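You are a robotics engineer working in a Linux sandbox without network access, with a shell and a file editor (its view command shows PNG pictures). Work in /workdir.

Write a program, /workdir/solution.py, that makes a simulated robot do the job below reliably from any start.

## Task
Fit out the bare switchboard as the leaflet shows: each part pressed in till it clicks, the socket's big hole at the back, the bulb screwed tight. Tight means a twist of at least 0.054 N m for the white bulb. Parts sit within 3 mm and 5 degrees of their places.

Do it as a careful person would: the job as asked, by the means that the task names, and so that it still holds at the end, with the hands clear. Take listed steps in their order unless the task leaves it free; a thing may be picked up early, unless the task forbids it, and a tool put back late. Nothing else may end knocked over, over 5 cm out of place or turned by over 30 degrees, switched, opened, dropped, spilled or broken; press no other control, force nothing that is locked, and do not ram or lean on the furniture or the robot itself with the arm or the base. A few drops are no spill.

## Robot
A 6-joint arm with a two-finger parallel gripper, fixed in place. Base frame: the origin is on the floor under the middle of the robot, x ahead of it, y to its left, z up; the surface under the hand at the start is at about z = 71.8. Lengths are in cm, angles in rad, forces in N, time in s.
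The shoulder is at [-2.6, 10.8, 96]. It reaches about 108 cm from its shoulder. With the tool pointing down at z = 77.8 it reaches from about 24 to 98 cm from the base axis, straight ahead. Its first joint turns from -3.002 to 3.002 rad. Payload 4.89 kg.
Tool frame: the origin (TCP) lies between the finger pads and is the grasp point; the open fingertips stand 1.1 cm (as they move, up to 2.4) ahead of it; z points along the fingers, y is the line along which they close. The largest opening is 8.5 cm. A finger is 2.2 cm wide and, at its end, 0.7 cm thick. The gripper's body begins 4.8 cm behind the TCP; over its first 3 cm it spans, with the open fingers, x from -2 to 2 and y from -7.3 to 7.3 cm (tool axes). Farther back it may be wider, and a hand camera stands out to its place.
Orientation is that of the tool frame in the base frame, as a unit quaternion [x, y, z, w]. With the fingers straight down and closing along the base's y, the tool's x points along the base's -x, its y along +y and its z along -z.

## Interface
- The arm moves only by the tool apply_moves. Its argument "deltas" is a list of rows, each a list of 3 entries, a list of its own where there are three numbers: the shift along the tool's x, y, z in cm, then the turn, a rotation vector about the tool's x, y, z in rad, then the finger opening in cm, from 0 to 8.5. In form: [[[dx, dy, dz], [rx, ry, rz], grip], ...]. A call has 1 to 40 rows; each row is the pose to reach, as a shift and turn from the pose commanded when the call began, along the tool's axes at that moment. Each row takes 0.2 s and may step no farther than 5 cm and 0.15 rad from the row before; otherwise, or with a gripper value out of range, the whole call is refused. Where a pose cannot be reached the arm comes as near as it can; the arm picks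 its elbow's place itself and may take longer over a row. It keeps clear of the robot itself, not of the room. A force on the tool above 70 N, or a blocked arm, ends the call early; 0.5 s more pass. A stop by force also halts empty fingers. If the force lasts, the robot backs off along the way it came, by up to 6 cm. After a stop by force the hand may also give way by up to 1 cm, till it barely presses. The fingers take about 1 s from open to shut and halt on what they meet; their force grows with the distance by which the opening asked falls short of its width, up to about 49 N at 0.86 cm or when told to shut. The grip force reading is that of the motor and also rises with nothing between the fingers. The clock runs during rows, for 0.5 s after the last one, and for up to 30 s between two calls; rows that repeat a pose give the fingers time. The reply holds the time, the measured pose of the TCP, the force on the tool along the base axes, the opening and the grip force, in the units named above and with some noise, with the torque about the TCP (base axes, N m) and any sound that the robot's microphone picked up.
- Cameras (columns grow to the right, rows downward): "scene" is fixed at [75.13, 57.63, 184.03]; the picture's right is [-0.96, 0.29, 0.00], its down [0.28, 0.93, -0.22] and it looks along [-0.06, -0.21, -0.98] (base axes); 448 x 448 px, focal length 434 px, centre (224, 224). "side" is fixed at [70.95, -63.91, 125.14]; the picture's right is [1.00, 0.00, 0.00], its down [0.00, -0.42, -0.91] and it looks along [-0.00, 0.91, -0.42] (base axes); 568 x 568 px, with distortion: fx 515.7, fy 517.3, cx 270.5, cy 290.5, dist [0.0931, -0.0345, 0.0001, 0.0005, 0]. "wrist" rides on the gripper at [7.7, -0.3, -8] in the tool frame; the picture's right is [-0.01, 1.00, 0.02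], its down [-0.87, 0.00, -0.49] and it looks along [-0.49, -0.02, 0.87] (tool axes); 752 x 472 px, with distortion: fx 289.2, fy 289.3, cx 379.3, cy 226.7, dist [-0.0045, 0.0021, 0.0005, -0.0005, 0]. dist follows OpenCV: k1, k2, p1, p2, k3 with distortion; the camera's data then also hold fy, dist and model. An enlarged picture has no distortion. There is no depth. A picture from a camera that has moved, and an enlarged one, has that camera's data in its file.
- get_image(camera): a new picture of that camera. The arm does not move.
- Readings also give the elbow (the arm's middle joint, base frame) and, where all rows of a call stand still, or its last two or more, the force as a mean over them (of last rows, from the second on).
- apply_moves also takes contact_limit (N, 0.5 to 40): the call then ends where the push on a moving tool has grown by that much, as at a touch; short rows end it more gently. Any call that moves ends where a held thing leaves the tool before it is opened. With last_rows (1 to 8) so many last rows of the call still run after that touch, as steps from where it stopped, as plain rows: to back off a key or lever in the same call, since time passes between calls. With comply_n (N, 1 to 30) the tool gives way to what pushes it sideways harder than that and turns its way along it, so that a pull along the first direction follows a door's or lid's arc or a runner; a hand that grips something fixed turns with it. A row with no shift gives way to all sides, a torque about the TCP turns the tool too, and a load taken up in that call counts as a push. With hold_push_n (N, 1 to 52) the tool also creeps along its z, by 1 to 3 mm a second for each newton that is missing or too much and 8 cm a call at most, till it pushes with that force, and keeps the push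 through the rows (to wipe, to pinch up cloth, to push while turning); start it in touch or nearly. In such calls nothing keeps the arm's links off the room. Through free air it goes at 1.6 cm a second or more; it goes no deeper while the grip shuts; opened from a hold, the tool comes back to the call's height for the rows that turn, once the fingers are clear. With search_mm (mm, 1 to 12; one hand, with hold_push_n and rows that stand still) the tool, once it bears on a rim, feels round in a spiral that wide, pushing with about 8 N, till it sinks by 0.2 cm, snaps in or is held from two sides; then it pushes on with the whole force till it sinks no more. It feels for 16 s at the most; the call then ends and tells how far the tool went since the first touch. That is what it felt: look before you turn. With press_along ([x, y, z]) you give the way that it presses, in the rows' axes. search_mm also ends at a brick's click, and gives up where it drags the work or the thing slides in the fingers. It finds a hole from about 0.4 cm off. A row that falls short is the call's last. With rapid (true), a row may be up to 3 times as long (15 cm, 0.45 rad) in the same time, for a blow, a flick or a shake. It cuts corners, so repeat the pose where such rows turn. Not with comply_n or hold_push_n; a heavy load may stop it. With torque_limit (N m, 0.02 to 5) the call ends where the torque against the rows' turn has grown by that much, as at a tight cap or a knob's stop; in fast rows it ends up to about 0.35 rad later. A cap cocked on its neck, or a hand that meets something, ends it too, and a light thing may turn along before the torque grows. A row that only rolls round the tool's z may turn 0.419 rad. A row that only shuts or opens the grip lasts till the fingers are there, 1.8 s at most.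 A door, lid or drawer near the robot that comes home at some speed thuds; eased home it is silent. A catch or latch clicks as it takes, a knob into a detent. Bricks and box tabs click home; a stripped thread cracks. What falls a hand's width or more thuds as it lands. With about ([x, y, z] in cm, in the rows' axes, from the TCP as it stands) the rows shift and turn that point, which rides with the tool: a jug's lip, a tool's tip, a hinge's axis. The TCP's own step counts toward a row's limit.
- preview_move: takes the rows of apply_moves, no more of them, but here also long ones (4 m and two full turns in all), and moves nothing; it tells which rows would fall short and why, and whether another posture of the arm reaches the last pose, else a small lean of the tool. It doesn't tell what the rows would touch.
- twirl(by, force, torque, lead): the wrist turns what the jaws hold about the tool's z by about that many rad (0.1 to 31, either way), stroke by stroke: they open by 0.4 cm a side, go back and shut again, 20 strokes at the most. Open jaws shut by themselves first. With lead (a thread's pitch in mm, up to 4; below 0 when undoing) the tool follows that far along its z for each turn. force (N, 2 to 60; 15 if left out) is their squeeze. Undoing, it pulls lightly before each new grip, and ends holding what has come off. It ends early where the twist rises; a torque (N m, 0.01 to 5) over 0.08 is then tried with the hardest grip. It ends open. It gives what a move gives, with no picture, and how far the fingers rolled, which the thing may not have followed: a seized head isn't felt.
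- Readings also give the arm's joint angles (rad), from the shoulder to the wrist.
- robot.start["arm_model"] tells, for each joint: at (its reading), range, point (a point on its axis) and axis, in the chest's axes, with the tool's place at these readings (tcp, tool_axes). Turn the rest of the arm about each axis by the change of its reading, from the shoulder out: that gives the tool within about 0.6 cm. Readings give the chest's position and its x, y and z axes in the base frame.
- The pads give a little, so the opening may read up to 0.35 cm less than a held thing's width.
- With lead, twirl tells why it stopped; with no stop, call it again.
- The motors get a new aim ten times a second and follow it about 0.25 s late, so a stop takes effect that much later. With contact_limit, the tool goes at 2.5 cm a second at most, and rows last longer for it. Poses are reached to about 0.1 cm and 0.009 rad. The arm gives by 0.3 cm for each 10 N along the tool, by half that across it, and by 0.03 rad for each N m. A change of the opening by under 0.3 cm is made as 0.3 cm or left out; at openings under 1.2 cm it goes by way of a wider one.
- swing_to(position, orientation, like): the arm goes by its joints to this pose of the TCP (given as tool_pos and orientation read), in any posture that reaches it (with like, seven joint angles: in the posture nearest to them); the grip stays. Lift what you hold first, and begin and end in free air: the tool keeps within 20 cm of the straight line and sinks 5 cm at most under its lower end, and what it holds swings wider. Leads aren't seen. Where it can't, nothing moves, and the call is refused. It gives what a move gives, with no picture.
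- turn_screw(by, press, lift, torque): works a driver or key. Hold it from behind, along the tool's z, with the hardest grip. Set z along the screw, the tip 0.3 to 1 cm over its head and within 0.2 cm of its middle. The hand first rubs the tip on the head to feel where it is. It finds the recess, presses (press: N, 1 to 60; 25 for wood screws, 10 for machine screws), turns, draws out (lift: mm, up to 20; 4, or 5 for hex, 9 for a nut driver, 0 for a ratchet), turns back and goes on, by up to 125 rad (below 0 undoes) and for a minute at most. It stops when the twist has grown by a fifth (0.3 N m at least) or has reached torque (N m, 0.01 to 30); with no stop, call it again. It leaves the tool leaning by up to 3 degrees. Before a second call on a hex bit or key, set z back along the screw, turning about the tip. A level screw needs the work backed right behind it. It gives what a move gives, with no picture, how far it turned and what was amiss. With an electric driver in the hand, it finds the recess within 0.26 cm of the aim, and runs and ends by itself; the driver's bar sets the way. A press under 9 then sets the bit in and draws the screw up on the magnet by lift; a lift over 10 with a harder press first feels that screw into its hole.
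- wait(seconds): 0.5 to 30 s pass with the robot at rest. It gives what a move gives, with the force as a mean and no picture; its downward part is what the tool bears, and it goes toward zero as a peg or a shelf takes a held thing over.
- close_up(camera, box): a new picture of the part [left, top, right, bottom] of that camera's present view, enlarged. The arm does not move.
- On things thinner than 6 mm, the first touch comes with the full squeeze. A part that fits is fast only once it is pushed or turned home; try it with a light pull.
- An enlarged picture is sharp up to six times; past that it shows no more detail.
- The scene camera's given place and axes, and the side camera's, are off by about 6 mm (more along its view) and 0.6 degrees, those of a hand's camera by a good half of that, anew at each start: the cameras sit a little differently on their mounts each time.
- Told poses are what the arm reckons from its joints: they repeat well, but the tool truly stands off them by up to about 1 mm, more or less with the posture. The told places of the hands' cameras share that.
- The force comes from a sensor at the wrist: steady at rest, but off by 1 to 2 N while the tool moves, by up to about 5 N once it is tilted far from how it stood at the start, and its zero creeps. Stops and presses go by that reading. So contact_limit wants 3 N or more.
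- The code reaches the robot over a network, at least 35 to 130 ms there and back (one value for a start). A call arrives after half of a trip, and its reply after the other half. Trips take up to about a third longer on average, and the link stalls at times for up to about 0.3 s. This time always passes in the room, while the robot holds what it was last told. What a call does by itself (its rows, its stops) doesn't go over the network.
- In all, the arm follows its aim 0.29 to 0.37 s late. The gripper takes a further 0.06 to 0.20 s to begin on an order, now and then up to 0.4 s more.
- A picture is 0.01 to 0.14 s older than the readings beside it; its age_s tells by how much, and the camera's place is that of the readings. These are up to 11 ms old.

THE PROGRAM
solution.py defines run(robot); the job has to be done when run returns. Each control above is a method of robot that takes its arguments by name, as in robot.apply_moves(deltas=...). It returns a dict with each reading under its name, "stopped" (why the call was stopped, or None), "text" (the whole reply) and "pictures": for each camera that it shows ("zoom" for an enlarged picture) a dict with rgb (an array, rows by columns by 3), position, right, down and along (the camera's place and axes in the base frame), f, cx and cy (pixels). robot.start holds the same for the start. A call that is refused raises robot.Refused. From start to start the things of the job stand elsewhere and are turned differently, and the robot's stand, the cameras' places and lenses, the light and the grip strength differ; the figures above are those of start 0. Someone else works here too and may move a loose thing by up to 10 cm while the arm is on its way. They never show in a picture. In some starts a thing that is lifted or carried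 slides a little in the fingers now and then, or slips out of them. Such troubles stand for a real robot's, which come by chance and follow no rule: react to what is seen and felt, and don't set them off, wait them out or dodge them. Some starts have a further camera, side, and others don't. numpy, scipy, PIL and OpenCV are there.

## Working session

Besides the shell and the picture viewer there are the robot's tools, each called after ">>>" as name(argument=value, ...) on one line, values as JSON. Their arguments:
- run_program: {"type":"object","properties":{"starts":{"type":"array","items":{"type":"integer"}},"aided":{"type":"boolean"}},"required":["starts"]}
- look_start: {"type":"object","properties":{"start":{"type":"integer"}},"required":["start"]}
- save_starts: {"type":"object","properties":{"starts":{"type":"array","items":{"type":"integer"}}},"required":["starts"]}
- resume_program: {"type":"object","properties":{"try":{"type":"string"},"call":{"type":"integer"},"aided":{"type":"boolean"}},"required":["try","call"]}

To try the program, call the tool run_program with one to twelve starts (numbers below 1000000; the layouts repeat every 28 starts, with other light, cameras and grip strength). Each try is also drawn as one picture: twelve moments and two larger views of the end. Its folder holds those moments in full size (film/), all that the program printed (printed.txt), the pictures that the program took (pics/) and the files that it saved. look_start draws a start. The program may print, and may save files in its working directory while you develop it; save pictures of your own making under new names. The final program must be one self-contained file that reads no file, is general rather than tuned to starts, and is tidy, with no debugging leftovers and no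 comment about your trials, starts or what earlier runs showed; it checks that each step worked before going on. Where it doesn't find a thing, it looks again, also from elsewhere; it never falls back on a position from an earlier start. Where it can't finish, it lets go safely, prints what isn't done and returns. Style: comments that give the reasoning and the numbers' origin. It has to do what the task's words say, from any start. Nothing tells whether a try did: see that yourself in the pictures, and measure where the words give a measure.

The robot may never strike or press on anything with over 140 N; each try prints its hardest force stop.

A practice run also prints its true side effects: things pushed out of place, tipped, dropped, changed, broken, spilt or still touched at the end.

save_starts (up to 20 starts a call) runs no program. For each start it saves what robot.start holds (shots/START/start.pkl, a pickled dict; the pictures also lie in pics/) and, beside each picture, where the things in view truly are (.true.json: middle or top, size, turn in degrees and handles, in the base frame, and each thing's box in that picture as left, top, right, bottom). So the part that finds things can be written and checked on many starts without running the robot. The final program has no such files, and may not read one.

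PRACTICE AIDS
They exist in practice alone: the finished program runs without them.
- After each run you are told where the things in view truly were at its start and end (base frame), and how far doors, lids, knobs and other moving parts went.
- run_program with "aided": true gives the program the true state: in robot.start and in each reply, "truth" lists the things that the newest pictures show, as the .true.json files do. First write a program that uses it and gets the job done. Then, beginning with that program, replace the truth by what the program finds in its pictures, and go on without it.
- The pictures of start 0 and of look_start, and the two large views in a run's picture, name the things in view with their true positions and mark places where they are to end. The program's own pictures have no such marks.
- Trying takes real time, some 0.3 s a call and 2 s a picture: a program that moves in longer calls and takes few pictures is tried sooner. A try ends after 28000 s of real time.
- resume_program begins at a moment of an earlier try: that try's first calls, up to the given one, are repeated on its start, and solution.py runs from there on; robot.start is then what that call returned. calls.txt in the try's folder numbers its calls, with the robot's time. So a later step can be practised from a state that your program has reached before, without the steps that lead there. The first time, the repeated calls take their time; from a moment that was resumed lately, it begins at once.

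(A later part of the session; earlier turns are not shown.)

View /workdir/v/a.png

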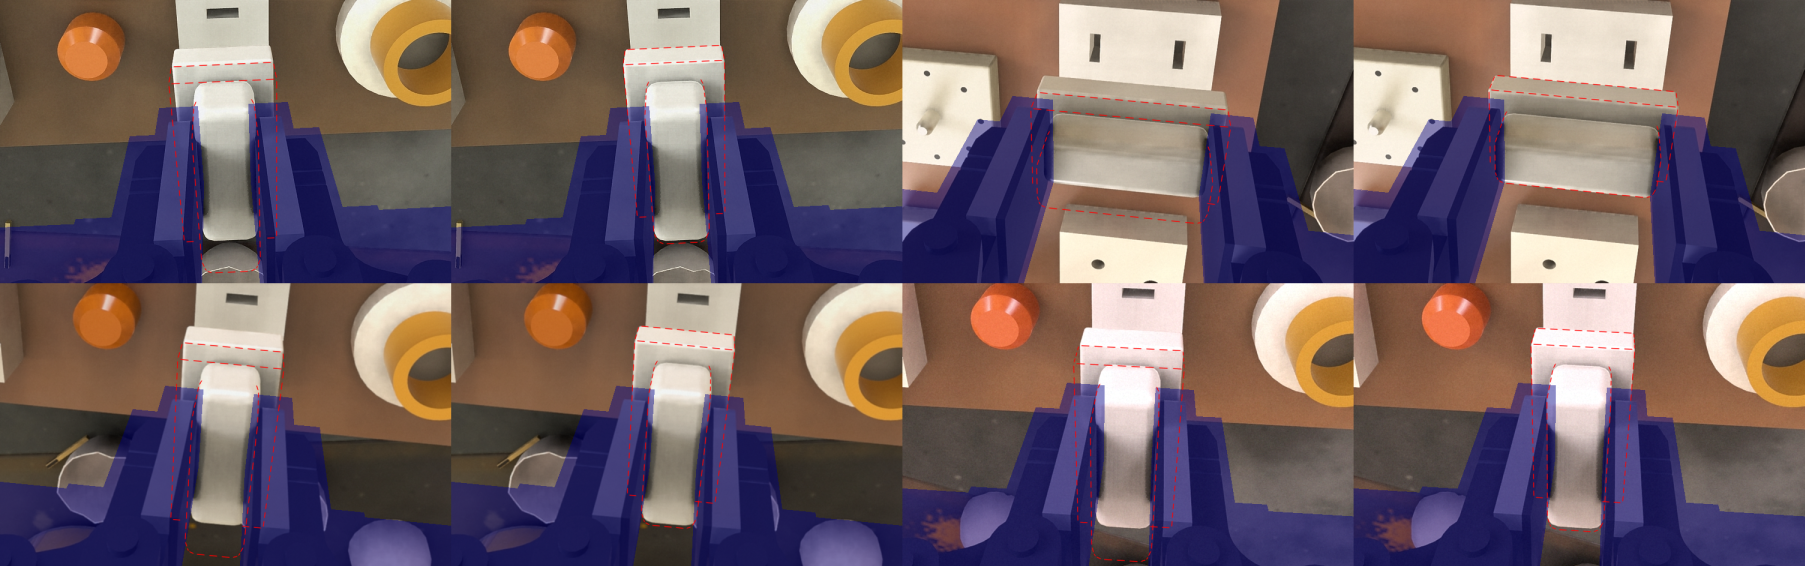

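```bash
cd /workdir && ls && wc -l src/*.py && cat src/70_job.py
```

```text
__pycache__
arity.py
audit.py
build.sh
ed.py
env.sh
exp
final.sh
lg
lib.py
lint.py
mont.py
pics
resume.py
runs
shots
show.py
showc.py
sol_022.py
sol_023.py
sol_030.py
sol_032.py
sol_033.py
sol_035.py
sol_038.py
sol_041.py
sol_final1.py
sol_final2.py
sol_final3.py
solution.py
src
start0
tr.py
v
    91 src/00_head.py
    43 src/01_note.py
   112 src/10_shape.py
   159 src/20_parts.py
   232 src/30_vision.py
   109 src/32_find.py
   211 src/34_spot.py
   161 src/40_arm.py
    49 src/42_eyes.py
    56 src/45_ground.py
   355 src/50_bench.py
   144 src/60_plan.py
   659 src/70_job.py
    18 src/99_dev.py
  2399 total
# ------------------------------------------------------------------ the job


class Job(Bench):
    """The handling of the parts."""

    # Push fits take 5 to 45 N. The push is raised only till the click, and each step relieves the sideways load.
    PUSHES = (20, 28, 32, 36, 40, 45, 52)
    TWIST = 0.075  # N m: well over the 0.054 asked for, and under the 0.08 from which twirl grips its hardest
    HEAVY = 2.7  # N: no part weighs over 1.5, while raising the tray's edge takes 4
    THREAD = 0.4  # how far over its seat the bulb meets the thread
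    SEAT_LEAN, REST_LEAN = 3.5, 1.0  # cost for each rad that the tool leans when it fits a part, or sets it down

    def __init__(self, robot):
        super().__init__(robot)
        self.last_seen = None  # where the part that is to be fitted next was last
        self.fast = False  # whether that part was heard to click in or, if it is the bulb, felt to be tight
        self.doubts = set()  # the STEPS whose parts look seated without that proof
        self.slid = np.zeros(3)  # how far the robot itself has moved the board

    # ---- where parts go

    def seats(self, part):
        """The Targets at which the part looks the same in its seat. Pushed 6 mm in, it stays there by itself."""
        turns = part.kind["folds"] or 24
        home = self.board @ pose(place=np.multiply(STEPS[len(self.fitted)][1], self.scale))
        slack = 0 if part.name == "bulb" else part.kind["depth"] * self.scale - 0.6
        return [Target(home @ pose(turn(Z * 2 * np.pi * i / turns)), 0, slack) for i in range(turns)]

    def nearest_seat(self, part):
        seat = min((target.pose for target in self.seats(part)), key=lambda T: norm(T[:3, 0] - part.pose[:3, 0]))
        if part.kind["folds"] == 0:
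            return pose(turn_onto(part.pose[:3, 2], Z) @ part.pose[:3, :3], seat[:3, 3])
        return seat

    def free_spots(self, part, ground):
        """(place, cost) of the freest spots on the tray. A hand that leans far has more room beside an edge,
        so two of those follow at a higher cost, unless the part can roll."""
        spots = apply(self.tray, grid(np.arange(-14, 14.1, 1), np.arange(-9.8, 10, 0.7), [TRAY_TOP]) * self.scale)
        gaps = ground.gaps(spots[:, None, None] + [circle(radius, 0) for radius in np.arange(0, 6.1, 0.5)],
                           ground.exact)
        free, flat = (np.cumprod(good.all(2), 1).sum(1) * 0.5 - 0.5 for good in (gaps > -0.1, abs(gaps) < 0.1))
        too_far = np.maximum(0, norm((spots - self.arm.base)[:, :2], axis=1) - 72)  # for the hand to lean every way
        worth = free + 0.7 * np.minimum(flat, 4) - 0.1 * too_far
        at_edge = worth + 8 * gaps[:, 8].clip(0).mean(1)
        chosen = []
        for order, count, extra in ((worth, 5, 0), (at_edge, 2 * bool(part.kind["folds"]), 0.3)):
            group = []
            for i in np.argsort(-order):
                if (flat[i] >= 2 and free[i] > 0.8 * part.shape.radius
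                        and all(norm(spots[i] - spot) > 4.5 for spot, _ in group)):
                    group.append((spots[i], extra + 0.2 * (worth.max() - worth[i])))
            chosen += group[:count]
        return chosen

    def rests(self, part, ground, ups, slack=0.15):
        """Targets on the tray with one of these axes up. A lying part had best have its foot away from the robot."""
        targets = []
        for (spot, cost), up, yaw in itertools.product(self.free_spots(part, ground), ups,
                                                       np.radians(range(0, 360, 15))):
            R = self.tray[:3, :3] @ turn(Z * yaw) @ turn_onto(up, Z)
            T = pose(R, spot - np.r_[(R @ part.shape.middle)[:2], (part.shape.corners @ R[2]).min()])
            corners = apply(T, part.shape.corners)
            feet = corners[corners[:, 2] < spot[2] + 0.05]
            if ground.gaps(feet[:, None] + circle(0.4, 0, n=4), ground.exact).max() < 0.2:
                targets.append(Target(T, 0.8 + cost + (0 if up is Z else 5 + 2 * R[:, 2] @ -self.inward(spot)), slack))
        return targets

    # ---- gripping and letting go

    def holding(self):
        return self.arm.width > 0.6 and self.arm.state["grasp_force"] > 4

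    def require_hold(self):
        if not self.holding():
            raise Trouble(f"the {self.held.name} has slipped out of the fingers")

    def last_look(self, part, view, rise=0.02):
        """The part as the hand sees it from just above; someone may have moved it while the arm was on its way."""
        others = obstacles(other for other in self.loose if other is not part) + [(self.assembly, self.board)]
        seen = part.refit([view], (0.3, 0.15, 0.1), others, slack=(0.01, 0.01, 0.03, 0.15, 0.15, rise))
        note("    last look", seen.score, seen.middle - part.middle)
        if seen.score < 0.35:
            raise Trouble(f"the {part.name} is no longer where it was")
        return seen

    def take_hold(self, part, plan):
        arm, grasp, part.pose = self.arm, plan.grasp, plan.frame
        arm.opening = WIDE_OPEN
        self.travel(shifted(part.pose @ grasp.pose, 4 * Z))
        seen = self.last_look(part, self.zoom(part.middle, 4.5))
        T = seen.pose @ grasp.pose
        arm.opening = plan.opening
        arm.follow([shifted(T, 4 * Z)] * 3)
        if arm.move(T, 0.5, contact_limit=5) and arm.pose[2, 3] - T[2, 3] > 0.3:
            self.felt += [apply(arm.pose, (0, side * (plan.opening / 2 + PAD_THICKNESS), tip_reach(plan.opening)))
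                          for side in (1, -1)]
            raise Trouble(f"the hand met something over the {part.name}")
        # Parts are carried with a light grip of about 16 N: one that slips then merely drops, whereas the hardest
        # grip shoots it out like a pip. The round glass sinks deeper into the pads, and gets about 25 N.
        for squeeze in (0.55,) if part.name == "bulb" else (0.25, 0.55):
            arm.jaws(grasp.width - squeeze)
            if arm.state["grasp_force"] > 11:
                break
        note("    grip", grasp.width, arm.width, arm.state["grasp_force"], arm.force)
        if not self.holding() or abs(arm.width - grasp.width) > 0.45:
            arm.jaws(plan.opening)
            raise Trouble(f"the fingers did not close on the {part.name} as they should")
        self.held = seen.at(shifted(inverse(grasp.pose), (inverse(arm.pose) @ T)[:3, 3] * [1, 0, 1]))
        self.fast, self.felt = False, []
        self.loose.remove(part)
        self.picked.append(part.middle)

    def tighten(self):
        """Grip hardest, so that the part doesn't slide under a push. Only the bulb is spared that."""
        self.arm.jaws(self.arm.opening if self.held.name == "bulb" else 0)

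    def pick(self, part, plan):
        self.take_hold(part, plan)
        arm, start = self.arm, self.arm.aim
        arm.rise(1.6, 0.5)
        if self.laden(start):
            arm.move(start, 0.3)
            return self.pry()
        arm.rise(2.4, 1.0)
        self.require_hold()

    def laden(self, tared):
        """Whether more than a part hangs on the hand. The sensor errs along the way that the tool's z has swung
        since the pose at which it was tared, so only the force across that way counts."""
        swing = self.arm.aim[:3, 2] - tared[:3, 2]
        up = Z if norm(swing) < 0.1 else unit(Z - unit(swing) * unit(swing)[2])
        if self.arm.force @ up < 1 - self.HEAVY:
            self.arm.stay(3)  # in motion, the reading is off by 1 to 2 N
        note("    weight", self.arm.force @ up)
        return self.arm.force @ up < -self.HEAVY

    def pry(self):
        """Lever a part out that is wedged in the tray. Tipped over its edge toward the tray's middle,
        it presses the tray on the table instead of lifting it."""
        arm, start, ground = self.arm, self.arm.aim, self.ground()
        part = self.held.at(start @ self.held.pose)
        inward = unit((self.tray[:3, 3] - part.middle) * [1, 1, 0])
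        if abs(start[:3, 1] @ inward) < 0.6:  # about the closing axis, it might merely turn between the pads
            plan = Planner(arm, ground, closing=inward).plan(part, self.seats(part), self.SEAT_LEAN)
            if plan:
                return self.pick(self.let_go(), plan)
        ways = [unit(side * axis * [1, 1, 0]) for axis in part.pose[:3, :3].T for side in (1, -1) if abs(axis[2]) < 0.7]
        way = max(ways, key=lambda way: way @ inward)
        corners, hand = apply(part.pose, part.shape.corners), np.vstack(hand_points(round(arm.width, 1)))
        gaps = ground.gaps(corners, ground.exact)
        pivot = max(corners[gaps < max(0, gaps.min()) + 0.35], key=lambda corner: corner @ way)
        # A pin 1 cm long is out after about 0.9 rad. Aiming 4 mm low, the arm bears down with about 8 N meanwhile.
        arc = [shifted(turned(start, np.cross(Z, way) * angle, pivot), -Z * min(0.4, 2 * angle))
               for angle in np.linspace(0, 1, 44)]
        clear = itertools.takewhile(
            lambda T: arm.passes(T) and ground.gaps(apply(T, hand), ground.tight).min() > -0.5, arc)
        self.tighten()
        arm.follow(list(clear), contact_limit=25)
        note("    pried", lean(arm.pose), arm.force, arm.width, arm.state["stopped"])
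        self.require_hold()
        tipped = arm.aim
        arm.rise(1.5, 0.5)
        if self.laden(start):
            arm.move(tipped, 0.3)
            arm.move(start, 0.2, contact_limit=20)  # let go under strain, it would spring away
            self.let_go()
            raise Trouble(f"the {part.name} is stuck")
        arm.rise(5, 1.0)
        self.locate_tray()
        self.require_hold()

    def measure_held(self):
        """See how the part sits in the fingers. It can slide along the pads and turn about the closing axis."""
        self.require_hold()
        held = self.held
        view = self.eyes.zoom(apply(self.arm.pose, held.middle), held.shape.radius + 0.8)
        view.dull_ground = held.name != "fuse carrier"  # that one is seen against its base, which may be brighter
        tool, fine = self.eyes.tool(view), part_shape(held.name, self.scale, 0.1)
        colours = colour_share(fine, tool @ held.pose, [view])

        def fit(guess, slack):
            T = fit_pose(held.shape, tool @ guess, [view], (0.4, 0.25, 0.15, 0.08, 0.05),
                         slack=slack, axes=tool[:3, :3])
            part = held.at(inverse(tool) @ T)
            # Of fits that the edges bear out equally, the likeliest loses no colour and asks for the least sliding.
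            part.score = (edge_share(held.shape, T, [view], 0.05, least=1.5 * held.shape.radius)
                          - 2 * max(0, colours - colour_share(fine, T, [view]))
                          - 0.1 * norm(part.middle - held.middle)
                          - 0.3 * norm(turn_vector(part.pose @ inverse(held.pose))))
            return part

        # One view hardly tells pitch and distance, so these are kept as they were unless the part has plainly slid.
        best = fit(held.pose, (0.01, 0.01, 0.02, 0.08, 0.1, 0.06))
        first = best.score  # DEV
        if best.score < 0.6 or norm((best.middle - held.middle)[::2]) > 0.13:
            down = -unit(tool[2, :3] * [1, 0, 1])
            slid = ranked([fit(shifted(held.pose, far * down), (0.01, 0.01, 0.02, 0.15, 0.1, 0.15))
                           for far in np.arange(0.2, 2.6, 0.25)]
                          + [fit(shifted(turned(held.pose, Y * pitch, 1.6 * Z), (x, 0, z)),
                                 (0.01, 0.05, 0.02, 0.4, 0.1, 0.4))
                             for x, z, pitch in grid((-0.6, 0, 0.6), (-0.6, 0, 0.6), (-0.3, 0, 0.3))])[0]
            best = slid if slid.score > best.score + (0.1 if best.score < 0.6 else -0.02) else best
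        if best.score < 0.5:  # held by its very edge, it can hang askew in any way
            askew = fit(best.pose, (0.2, 0.2, 0.2, 1, 1, 1))
            best = askew if askew.score > best.score + 0.15 else best
        note("    held", first, best.score, best.middle - held.middle, np.degrees(turn_vector(best.pose @ inverse(held.pose))).round(1))
        if best.score > 0.3:
            self.held = best

    def let_go(self):
        """Open just enough, and rise. The part is noted as lying where the hand left it."""
        arm, part = self.arm, self.held.at(self.arm.pose @ self.held.pose)
        arm.ease()
        arm.jaws(arm.width + 0.7)
        self.held, self.last_seen = None, part.middle
        self.loose.append(part)
        arm.rise(2, 0.7)
        arm.rise(3)
        return part

    def set_down(self):
        """Put the held part on the tray, upright if this grip allows, so that it can be gripped anew."""
        self.measure_held()
        ground, hold = self.ground(), inverse(self.held.pose)
        for ups, slack in (([Z] * (self.held.name != "bulb") + flanks(self.held.name), 0.15), ([-hold[:3, 2]], 2.0)):
            targets = self.rests(self.held, ground, ups, slack)
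            _, target = Planner(self.arm, ground).place(hold, self.arm.width, targets, self.REST_LEAN)
            if target:
                break
        else:
            raise Trouble(f"there is no way to set the {self.held.name} down")
        self.travel(shifted(target.pose @ hold, 4 * Z))
        self.measure_held()
        rest, spot = target.pose @ inverse(self.held.pose), apply(target.pose, self.held.shape.middle)
        if not self.arm.move(shifted(rest, 0.6 * Z), 0.5, contact_limit=5):
            self.arm.move(shifted(self.arm.aim, -1.4 * Z), 0.12, contact_limit=3.5)
        self.require_hold()
        note("    set down", (inverse(target.pose) @ self.arm.pose @ self.held.pose)[:3, 3], np.degrees(tilt(target.pose)), np.degrees(lean(self.arm.pose)))
        # The tray is met within 3 mm of where it should be. Let go on anything else, the part might roll away.
        if self.arm.pose[2, 3] - rest[2, 3] > 0.7:
            self.arm.rise(4, 1.0)
            self.inspect(spot, 9)
            self.clutter.append(spot)
            raise Trouble(f"something lies where the {self.held.name} was to be set down")
        self.let_go()

    # ---- fitting

    def push_home(self, height):
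        """Push ever harder till the click. height() tells how far the part still stands over its seat."""
        clicks = self.arm.clicks
        for force in self.PUSHES:
< truncated lines 305-427 >
...n that was heard to come out of its catch. The topmost one takes any
        under it along, and the one that is being fitted gets pressed anyway."""
        count, covered = len(self.fitted), [GOES_ON.get(part.name) for part in self.fitted] + ["bulb"]
        steps = [i for i, (name, _) in enumerate(STEPS[:count + 1]) if name not in covered]
        for _ in range(3):
            if self.arm.pops:
                place, clicks = self.arm.pops[0], self.arm.clicks
                step = min(reversed(steps), key=lambda i: round(norm((self.on_board(STEPS[i][1]) - place)[:2]), 1))
                if step < count:
                    part = self.fitted[step].at(self.board @ self.fitted[step].pose)
                    self.press(part, part.pose)
                    self.doubts = self.doubts - {step} if self.arm.clicks > clicks else self.doubts | {step}
                self.arm.pops = [other for other in self.arm.pops if other is not place]

    def screw(self, part):
        """Screw in the bulb that stands in its holder. True once it stays put against the twist asked for."""
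        arm, (_, width, middle, _) = self.arm, part.kind["grips"][0]
        opening = width * self.scale + 1.8
        z = (middle[2] - 1.1) * self.scale
        home = self.over_seat(part, self.nearest_seat(part), z, opening, sweep=np.arange(-2, 2.1, 0.5))
        if arm.move(shifted(home, self.THREAD * Z), 0.5, contact_limit=5):
            raise Trouble("the hand met something over the bulb")
        tight = False
        for _ in range(6):
            reply = arm.call("twirl", by=10, force=20, torque=self.TWIST, lead=2.5)
            note("    twirl", reply["stopped"], reply["fingers rolled"], (arm.pose - home)[:3, 3])
            tight = "torque asked" in (reply["stopped"] or "") and reply["fingers rolled"] < 0.15
            if tight:
                break
        arm.jaws(opening)
        arm.rise(5.5, 1.0)
        return tight

    def seated(self, part, leeway=1.0):
        """Whether two fresh views show the part in its seat, to within leeway times 2 mm and 3 degrees."""
        seat = inverse(self.board) @ self.nearest_seat(part)
        self.arm.opening = WIDE_OPEN
        views = [self.look(part.middle, 7, side) for side in (0.35, -0.35)]
        if not self.check_board(*views):
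            self.locate_board()
            views = [self.look(apply(self.board @ seat, part.shape.middle), 7, side) for side in (0.35, -0.35)]
        others = [(self.assembly, self.board)]
        guesses = [part.at(shifted(self.board @ seat, up * Z)) for up in (0, 0.4, 0.8)]
        seen = ranked([guess.refit(views, (0.3, 0.15, 0.1), others, slack=(0.01, 0.01, 0.05, 1, 1, 1))
                       for guess in guesses])[0]
        off = inverse(self.board @ seat) @ seen.pose
        note("    seated", seen.score, off[:3, 3], turn_vector(off))
        part.pose = seen.pose
        misfit = max(norm(apply(off, part.shape.middle) - part.shape.middle) / 0.22, tilt(off) / 0.05)
        return seen.score > 0.3 and misfit < leeway

    # ---- moving the board

    def slide_board(self, way):
        """Slide the board by the wall between two empty front holes, or else by a part fitted there."""
        arm, planner = self.arm, Planner(self.arm, self.ground())
        if len(self.fitted) < 6:
            width, wall = 3.46 * self.scale, np.multiply((-2.35, -4, -1.1), self.scale)  # left of the regulator's hole
            tools = [self.board @ pose(turn(Z * yaw) @ DOWN @ turn(Y * angle), wall) @ pose(place=-tip_reach(width) * Z)
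                     for yaw in (np.pi / 2, -np.pi / 2) for angle in (0, 0.2, -0.2, 0.4, -0.4)]
            handles = [(2 * lean(T), T, width) for T in tools]
        else:
            part = self.fitted[5:7][-1]
            tools = [(self.board @ part.pose @ grasp.pose, grasp)
                     for grasp in grasps(part.name, self.scale) if lean(grasp.pose) < 0.7]
            handles = [(2 * lean(T) + grasp.cost, T, grasp.width)
                       for T, grasp in tools if planner.ground.hand_gap(T, grasp.width + 0.8) > 0.1]
        cost, T, width = min(((cost + planner.strain(T) + planner.strain(shifted(T, way)), T, width)
                              for cost, T, width in handles),
                             key=lambda item: item[0], default=(np.inf, None, 0))
        if cost == np.inf:
            raise NoWay("the switchboard can't be gripped")
        handle = inverse(self.board) @ T
        arm.opening = width + 0.8
        self.travel(shifted(T, 4 * Z))
        self.require_board()
        if arm.move(self.board @ handle, 0.5, contact_limit=5):
            raise Trouble("the hand met something over the switchboard")
        arm.jaws(0)
        start = arm.pose[:3, 3]
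        arm.move(shifted(arm.aim, way), 0.4, contact_limit=25)
        note("    slid", way, arm.pose[:3, 3] - start, arm.force, arm.state["stopped"])
        arm.follow([shifted(arm.aim, (arm.pose - arm.aim)[:3, 3])] * 2)  # let the arm unwind before the fingers open
        moved = (arm.pose[:3, 3] - start) * [1, 1, 0]
        self.board, self.slid = shifted(self.board, moved), self.slid + moved
        arm.jaws(width + 0.8)
        arm.rise(5, 1.0)
        self.locate_board()

    def bring_within_reach(self):
        """The bulb can only be screwed from straight above. If a seat is too far for that, draw the board nearer
        by the shortest way that brushes nothing."""
        tops = self.on_board([(x, y, 12.5 if name == "bulb" else 8) for name, (x, y, _) in STEPS[len(self.fitted):]])

        def within(way, bend):
            return all(self.arm.reaches(pose(DOWN, top + way), bend) for top in tops)

        if within(0, 0.29):
            return
        ground, ways = self.ground(with_board=False), []
        rim = self.on_board([point for point, _, _ in along_outline(oblong(26.6, 16.6, 0.2 - BOARD_HEIGHT), 0.5)])
        for angle in np.radians(range(-50, 51, 10)):
            direction = turn(Z * angle) @ self.inward(self.board[:3, 3])
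            way = next((direction * far for far in np.arange(1, 22, 0.5) if within(direction * far, 0.38)), None)
            if way is not None:
                brushed = sum((ground.gaps(rim + way * share, ground.tight) < 0).sum() for share in (0.33, 0.67, 1))
                ways.append((norm(way) + 0.3 * brushed, way))
        if not ways:
            raise Trouble("the switchboard is out of reach")
        self.slide_board(min(ways, key=lambda item: item[0])[1])

    # ---- the steps

    def make_room(self, part):
        """No grasp is free: set the nearest neighbour aside that can be gripped. False if there is none."""
        for other in sorted(self.loose, key=lambda other: norm(other.middle - part.middle))[1:4]:
            ground = self.ground(other)
            targets = [target for target in self.rests(other, ground, [Z] + flanks(other.name))
                       if norm(target.pose[:3, 3] - part.middle) > 9]
            plan = Planner(self.arm, ground).plan(other, targets, self.REST_LEAN)
            if plan and norm(other.middle - part.middle) < 9:
                self.pick(other, plan)
                self.clutter.append(other.middle)  # so that it isn't put back there
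                self.set_down()
                self.last_seen = part.middle
                return True
        return False

    def choose(self, part, margin=0.0):
        """(Plan, whether it leads straight to the seat). A part that lies awkwardly is first stood up on the tray."""
        ground = self.ground(part)
        planner = Planner(self.arm, ground, margin)
        # The bulb's cap finds the wide bore at any lean of the tool, and the bulb doesn't stand safely by itself.
        direct = planner.plan(part, self.seats(part), self.REST_LEAN if part.name == "bulb" else self.SEAT_LEAN)
        if direct and (tilt(part.pose) < 0.6 or part.name == "bulb"):
            return direct, True
        if part.name == "bulb" or tilt(part.pose) < 0.3:
            goals, ups = self.seats(part), flanks(part.name) if part.name == "bulb" else [Z]
        else:
            goals, ups = self.rests(part, ground, [Z]), flanks(part.name)
            detour = planner.plan(part, goals, self.REST_LEAN, direct.cost if direct else 7.5)
            if detour or direct:
                return detour or direct, not detour
        # It can't be brought to any of these goals from where it is: put it first in a place and way from which it can.
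        between = [target.pose for target in self.rests(part, ground, ups)]
        onward = Planner(self.arm, ground, margin=0.12).plans(part, between, goals, self.REST_LEAN, 8, within=1.2)
        return planner.plan(part, [Target(plan.frame, plan.cost, 0.15) for plan in onward], self.REST_LEAN, 18), False

    def drive_home(self, part, clicks):
        """Screw or press a part in, unless it has clicked since the count of clicks given. Returns the part."""
        arm = self.arm
        if part.name == "bulb":
            self.fast = self.screw(part)
            return part
        if arm.clicks == clicks and not self.fast and part.name not in SHORT_CATCH:
            part = self.push_by_grip(part)
        if arm.clicks == clicks:
            self.press(part, self.nearest_seat(part))
        self.fast = (self.fast or arm.clicks > clicks) and not arm.pops
        return part

    def make_fast(self, part, clicks):
        """Finish and check a part that stands in its seat; clicks is their count from before it was put there.
        One that looks seated but gave no proof of being fast is tried a second time."""
        step, again = len(self.fitted), self.fast
        if not (again and self.seated(part)):  # a mishap may have cut short no more than the check
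            part = self.drive_home(part, clicks)
            # What was fast and has now had the hardest push as well can't be short; the views may err by 2 mm.
            if not self.seated(part, leeway=2 if again else 1):
                raise Trouble(f"the {part.name} is not home yet")
        if self.fast:
            self.doubts.discard(step)
        elif step not in self.doubts:
            self.doubts.add(step)
            raise Trouble(f"the {part.name} may not be fast yet")
        self.loose.remove(part)
        self.fitted.append(part.at(inverse(self.board) @ self.nearest_seat(part)))

    def advance(self, name):
        """Take the next part one move nearer to being fitted. True once it is."""
        clicks = self.arm.clicks
        if self.held:
            part = self.insert() if self.held.name == name else self.set_down()
        else:
            self.press_popped()
            self.bring_within_reach()
            clicks = self.arm.clicks
            self.arm.opening = WIDE_OPEN
            part = self.find(name, self.last_seen)
            self.last_seen, off = part.middle, inverse(self.nearest_seat(part)) @ part.pose
            if (norm(off[:2, 3]) > 0.4 or off[2, 3] > part.kind["depth"] * self.scale - 0.15
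                    or norm(turn_vector(off)) > 0.2):  # it does not stand in its seat yet
                plan, direct = self.choose(part)
                if plan is None and (self.clutter or self.felt):  # both are guesses, and the hand feels its way
                    self.clutter, self.felt = [], []
                    plan, direct = self.choose(part)
                if plan is None and self.make_room(part):
                    return False
                for margin in (-0.2, -0.4):  # hemmed in by fitted parts: the fingertips go as deep as these let them
                    if plan is None:
                        plan, direct = self.choose(part, margin)
                if plan is None:
                    raise Trouble(f"there is no way to grip the {name}")
                note("    plan", direct, plan.cost, np.degrees([lean(part.pose @ plan.grasp.pose), lean(plan.target.pose @ plan.grasp.pose)]), plan.grasp.width, plan.opening)
                self.pick(part, plan)
                part = self.insert() if direct else self.set_down()
        if part:
            self.make_fast(part, clicks)
        return part is not None

    def recover(self, keep):
        """Get clear after a mishap and take stock. A part still in the fingers is kept there or set down."""
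        arm = self.arm
        arm.stay()
        if self.held and not self.holding():
            self.held, self.last_seen = None, arm.pose[:3, 3]
        if abs(arm.force[2]) > 8:
            arm.ease()
        arm.rise(max(0.5, self.table + 16 - arm.pose[2, 3]), 1.5)
        self.locate_board()
        if self.held and not keep:
            self.set_down()

    def fit_next(self):
        name, troubles = self.wanted()[0], 0
        self.last_seen, self.fast = self.tray[:3, 3], False
        note("==", name, self.arm.state["time"], time.process_time())
        mishap = False
        for _ in range(14):
            try:
                if mishap:
                    self.recover(keep=troubles % 3 > 0)
                mishap = False
                if self.advance(name):
                    return
            except Lost:
                raise
            except (Trouble, self.arm.robot.Refused) as trouble:
                print(f"Trying again: {trouble}.")
                mishap, troubles = True, troubles + 1
        raise Trouble(f"the {name} could not be fitted")

    def put_board_back(self):
        """Slide the board back to where it stood, or as nearly as the arm reaches."""
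        for share in (1, 1, 0.85, 0.7, 0.55):
            try:
                if norm(self.slid) > 2.5:
                    with contextlib.suppress(NoWay):
                        self.slide_board(-share * self.slid)
            except Trouble as trouble:
                print(f"Trying again: {trouble}.")
                self.recover(keep=False)

    def leave(self):
        """End with empty fingers, drawn back from the work."""
        if self.held:
            self.recover(keep=False)
        self.put_board_back()
        self.press_popped()
        self.arm.rise(max(0.5, self.table + 25 - self.arm.pose[2, 3]))
        if self.fitted:
            self.go_to_any([self.post(self.bearing(self.arm.pose[:3, 3]))])

    def undone(self):
        return ([f"the {name} is not fitted" for name in self.wanted()]
                + [f"the {STEPS[i][0]} may not be fast" for i in sorted(self.doubts) if i < len(self.fitted)]
                + ["a part has come out of its catch"] * bool(self.arm.pops))


def run(robot):
    job = Job(robot)
    try:
        job.look_round()
        job.survey()
        while job.wanted():
            job.fit_next()
    except (Trouble, robot.Refused) as trouble:
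        print(f"Giving up: {trouble}.")
    try:
        job.leave()
    except (Trouble, robot.Refused) as trouble:
        print(f"Could not tidy up: {trouble}.")
    undone = "; ".join(job.undone())
    print(f"Not done: {undone}." if undone else "Each part has clicked in, and the bulb is tight.")
```

```bash
cd /workdir && sed -n 250,395p src/70_job.py
```

```text
    def push_home(self, height):
        """Push ever harder till the click. height() tells how far the part still stands over its seat."""
        clicks = self.arm.clicks
        for force in self.PUSHES:
            self.arm.push(force, relieve=True)
            note("    push", force, height(), self.arm.force, self.arm.state["stopped"])
            if self.arm.clicks > clicks or self.held and height() < -0.15:  # home, or sliding in the fingers
                break
        self.arm.ease()

    def insert(self):
        """Bring the held part into its seat, and press it home if the fingers have room to follow it."""
        arm, name, depth = self.arm, self.held.name, self.held.kind["depth"] * self.scale
        self.measure_held()
        hold = inverse(self.held.pose)
        for berth in (0.75, 0.45):  # the part never sits in the fingers quite as planned
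            ground = self.ground(berth=berth)
            _, target = Planner(arm, ground).place(hold, arm.width, self.seats(self.held), self.SEAT_LEAN)
            if target:
                break
        else:
            return self.set_down()
        seat = inverse(self.board) @ target.pose
        self.travel(shifted(target.pose @ hold, 4 * Z))

        def aim():
            """Part and board are measured from one posture, so the errors of the arm and the mount cancel."""
            self.measure_held()
            self.require_board()
            return self.board @ seat @ inverse(self.held.pose)

        def height():
            return arm.pose[2, 3] - home[2, 3]

        rim = depth - 0.6 * (name == "bulb")  # the top-heavy bulb stands only once its cap is 6 mm in
        for spiral in (3, 4, 6):  # mm
            home = aim()
            if arm.move(shifted(home, (depth + 0.3) * Z), 0.5, contact_limit=5):
                raise Trouble(f"the {name} met something on its way to the seat")
            self.tighten()
            arm.tare()
            arm.move(shifted(home, (arm.aim - arm.pose)[:3, 3] * [0.5, 0.5, 0]), 0.2, contact_limit=5)
            self.require_hold()
            note("    touch", height(), (arm.pose - home)[:2, 3], np.degrees(lean(home)))
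            # On the rim it hardly yields to a push; where it only binds in the hole, it sinks on with each newton.
            # The two must be told apart, since a search from within the hole drags the board along.
            touch = height()
            entered = min(rim, max(depth - 0.3, touch - 0.12))
            if height() > entered:
                arm.push(9)
                note("    light push", height())
            if entered < height() < touch - 0.03:
                arm.push(15)
                note("    firmer push", height())
            if height() > entered:
                arm.push(10, search_mm=spiral)
                entered = min(rim, max(depth - 0.3, touch - 0.2))
                note("    search", height(), (arm.pose - home)[:2, 3], arm.state["stopped"])
            self.require_hold()
            if height() < entered:
                break
            arm.ease()
            arm.rise(1.5, 0.7)
            arm.stay()
        else:
            raise Trouble(f"the {name} does not enter its seat")
        short = -ground.hand_gap(home, arm.width)
        if name == "bulb":
            if height() > self.THREAD + 0.25:
                arm.push(6)
        elif short < 0.1:
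            self.push_home(height)
        else:
            arm.push(12)
        return self.let_go()

    def push_by_grip(self, part):
        """Grip a part that stands in its seat anew, so high up that the fingers can follow it, and push it home.
        As it clicks in, the wound-up arm shoots after it: a grip cushions that blow, while fingertips do not."""
        planner, seat = Planner(self.arm, self.ground(part), margin=0.12), self.nearest_seat(part)
        plans = [plan for frame in frames(part.at(seat))
                 for plan in planner.plans(part, [frame], [Target(frame, 0, 0)], self.SEAT_LEAN, 8)]
        if not plans:
            return part
        plan = min(plans, key=lambda plan: plan.cost)
        self.take_hold(part, plan._replace(frame=shifted(plan.frame, Z * (part.pose - seat)[2, 3])))
        self.tighten()
        self.push_home(lambda: (self.arm.pose @ self.held.pose - seat)[2, 3])
        return self.let_go()

    def over_seat(self, part, seat, z, opening, axis=None, leans=(0,), sweep=(0,)):
        """Go over a part that stands in its seat. Returns the tool pose with the fingertips at z of the seated part."""
        planner = Planner(self.arm, self.ground(part))
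        yaws = np.radians(range(0, 360, 15)) if axis is None else heading(axis) + np.array([-0.5, 0.5]) * np.pi
        tools = [seat @ pose(turn(Z * yaw) @ DOWN @ turn(Y * angle), z * Z) @ pose(place=-tip_reach(opening) * Z)
                 for yaw in yaws for angle in leans]

        def cost(T):
            blocked = sum(planner.ground.hand_gap(T @ pose(turn(Z * roll)), opening) < -0.2 for roll in sweep)
            return planner.strain(T) + 3 * lean(T) + 10 * blocked

        T = min(tools, key=cost)
        if cost(T) >= 10 * (len(sweep) // 2 + 1):
            raise Trouble(f"the hand can't get at the {part.name} in its seat")
        on_board = inverse(self.board) @ T
        self.arm.opening = opening
        self.travel(shifted(T, 4 * Z))
        self.arm.stay()
        self.last_look(part, self.require_board(), rise=0.3)
        return self.board @ on_board

    def press(self, part, seat):
        """Press a part that stands in its seat home with the fingertips."""
        arm, (axis, opening, z) = self.arm, part.kind["press"]
        home = self.over_seat(part, seat, z * self.scale, opening * self.scale, axis, leans=(0, 0.15, -0.15))
        arm.move(shifted(home, 2 * Z), 0.5, contact_limit=5)
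        arm.move(home, 0.25, contact_limit=5)
        self.push_home(lambda: arm.pose[2, 3] - home[2, 3])
        note("    pressed", arm.opening, arm.width)
        if opening:  # the push folds the pads inward by 2 mm each; pinching a rocker, they would pull the part out
            arm.jaws(arm.opening + 1)
        arm.rise(1, 0.5)
        arm.rise(3)
        arm.jaws(5)

    def press_popped(self):
        """Press each fitted part in again that was heard to come out of its catch. The topmost one takes any
        under it along, and the one that is being fitted gets pressed anyway."""
        count, covered = len(self.fitted), [GOES_ON.get(part.name) for part in self.fitted] + ["bulb"]
        steps = [i for i, (name, _) in enumerate(STEPS[:count + 1]) if name not in covered]
        for _ in range(3):
            if self.arm.pops:
                place, clicks = self.arm.pops[0], self.arm.clicks
                step = min(reversed(steps), key=lambda i: round(norm((self.on_board(STEPS[i][1]) - place)[:2]), 1))
                if step < count:
                    part = self.fitted[step].at(self.board @ self.fitted[step].pose)
                    self.press(part, part.pose)
                    self.doubts = self.doubts - {step} if self.arm.clicks > clicks else self.doubts | {step}
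                self.arm.pops = [other for other in self.arm.pops if other is not place]

    def screw(self, part):
        """Screw in the bulb that stands in its holder. True once it stays put against the twist asked for."""
        arm, (_, width, middle, _) = self.arm, part.kind["grips"][0]
        opening = width * self.scale + 1.8
        z = (middle[2] - 1.1) * self.scale
        home = self.over_seat(part, self.nearest_seat(part), z, opening, sweep=np.arange(-2, 2.1, 0.5))
```

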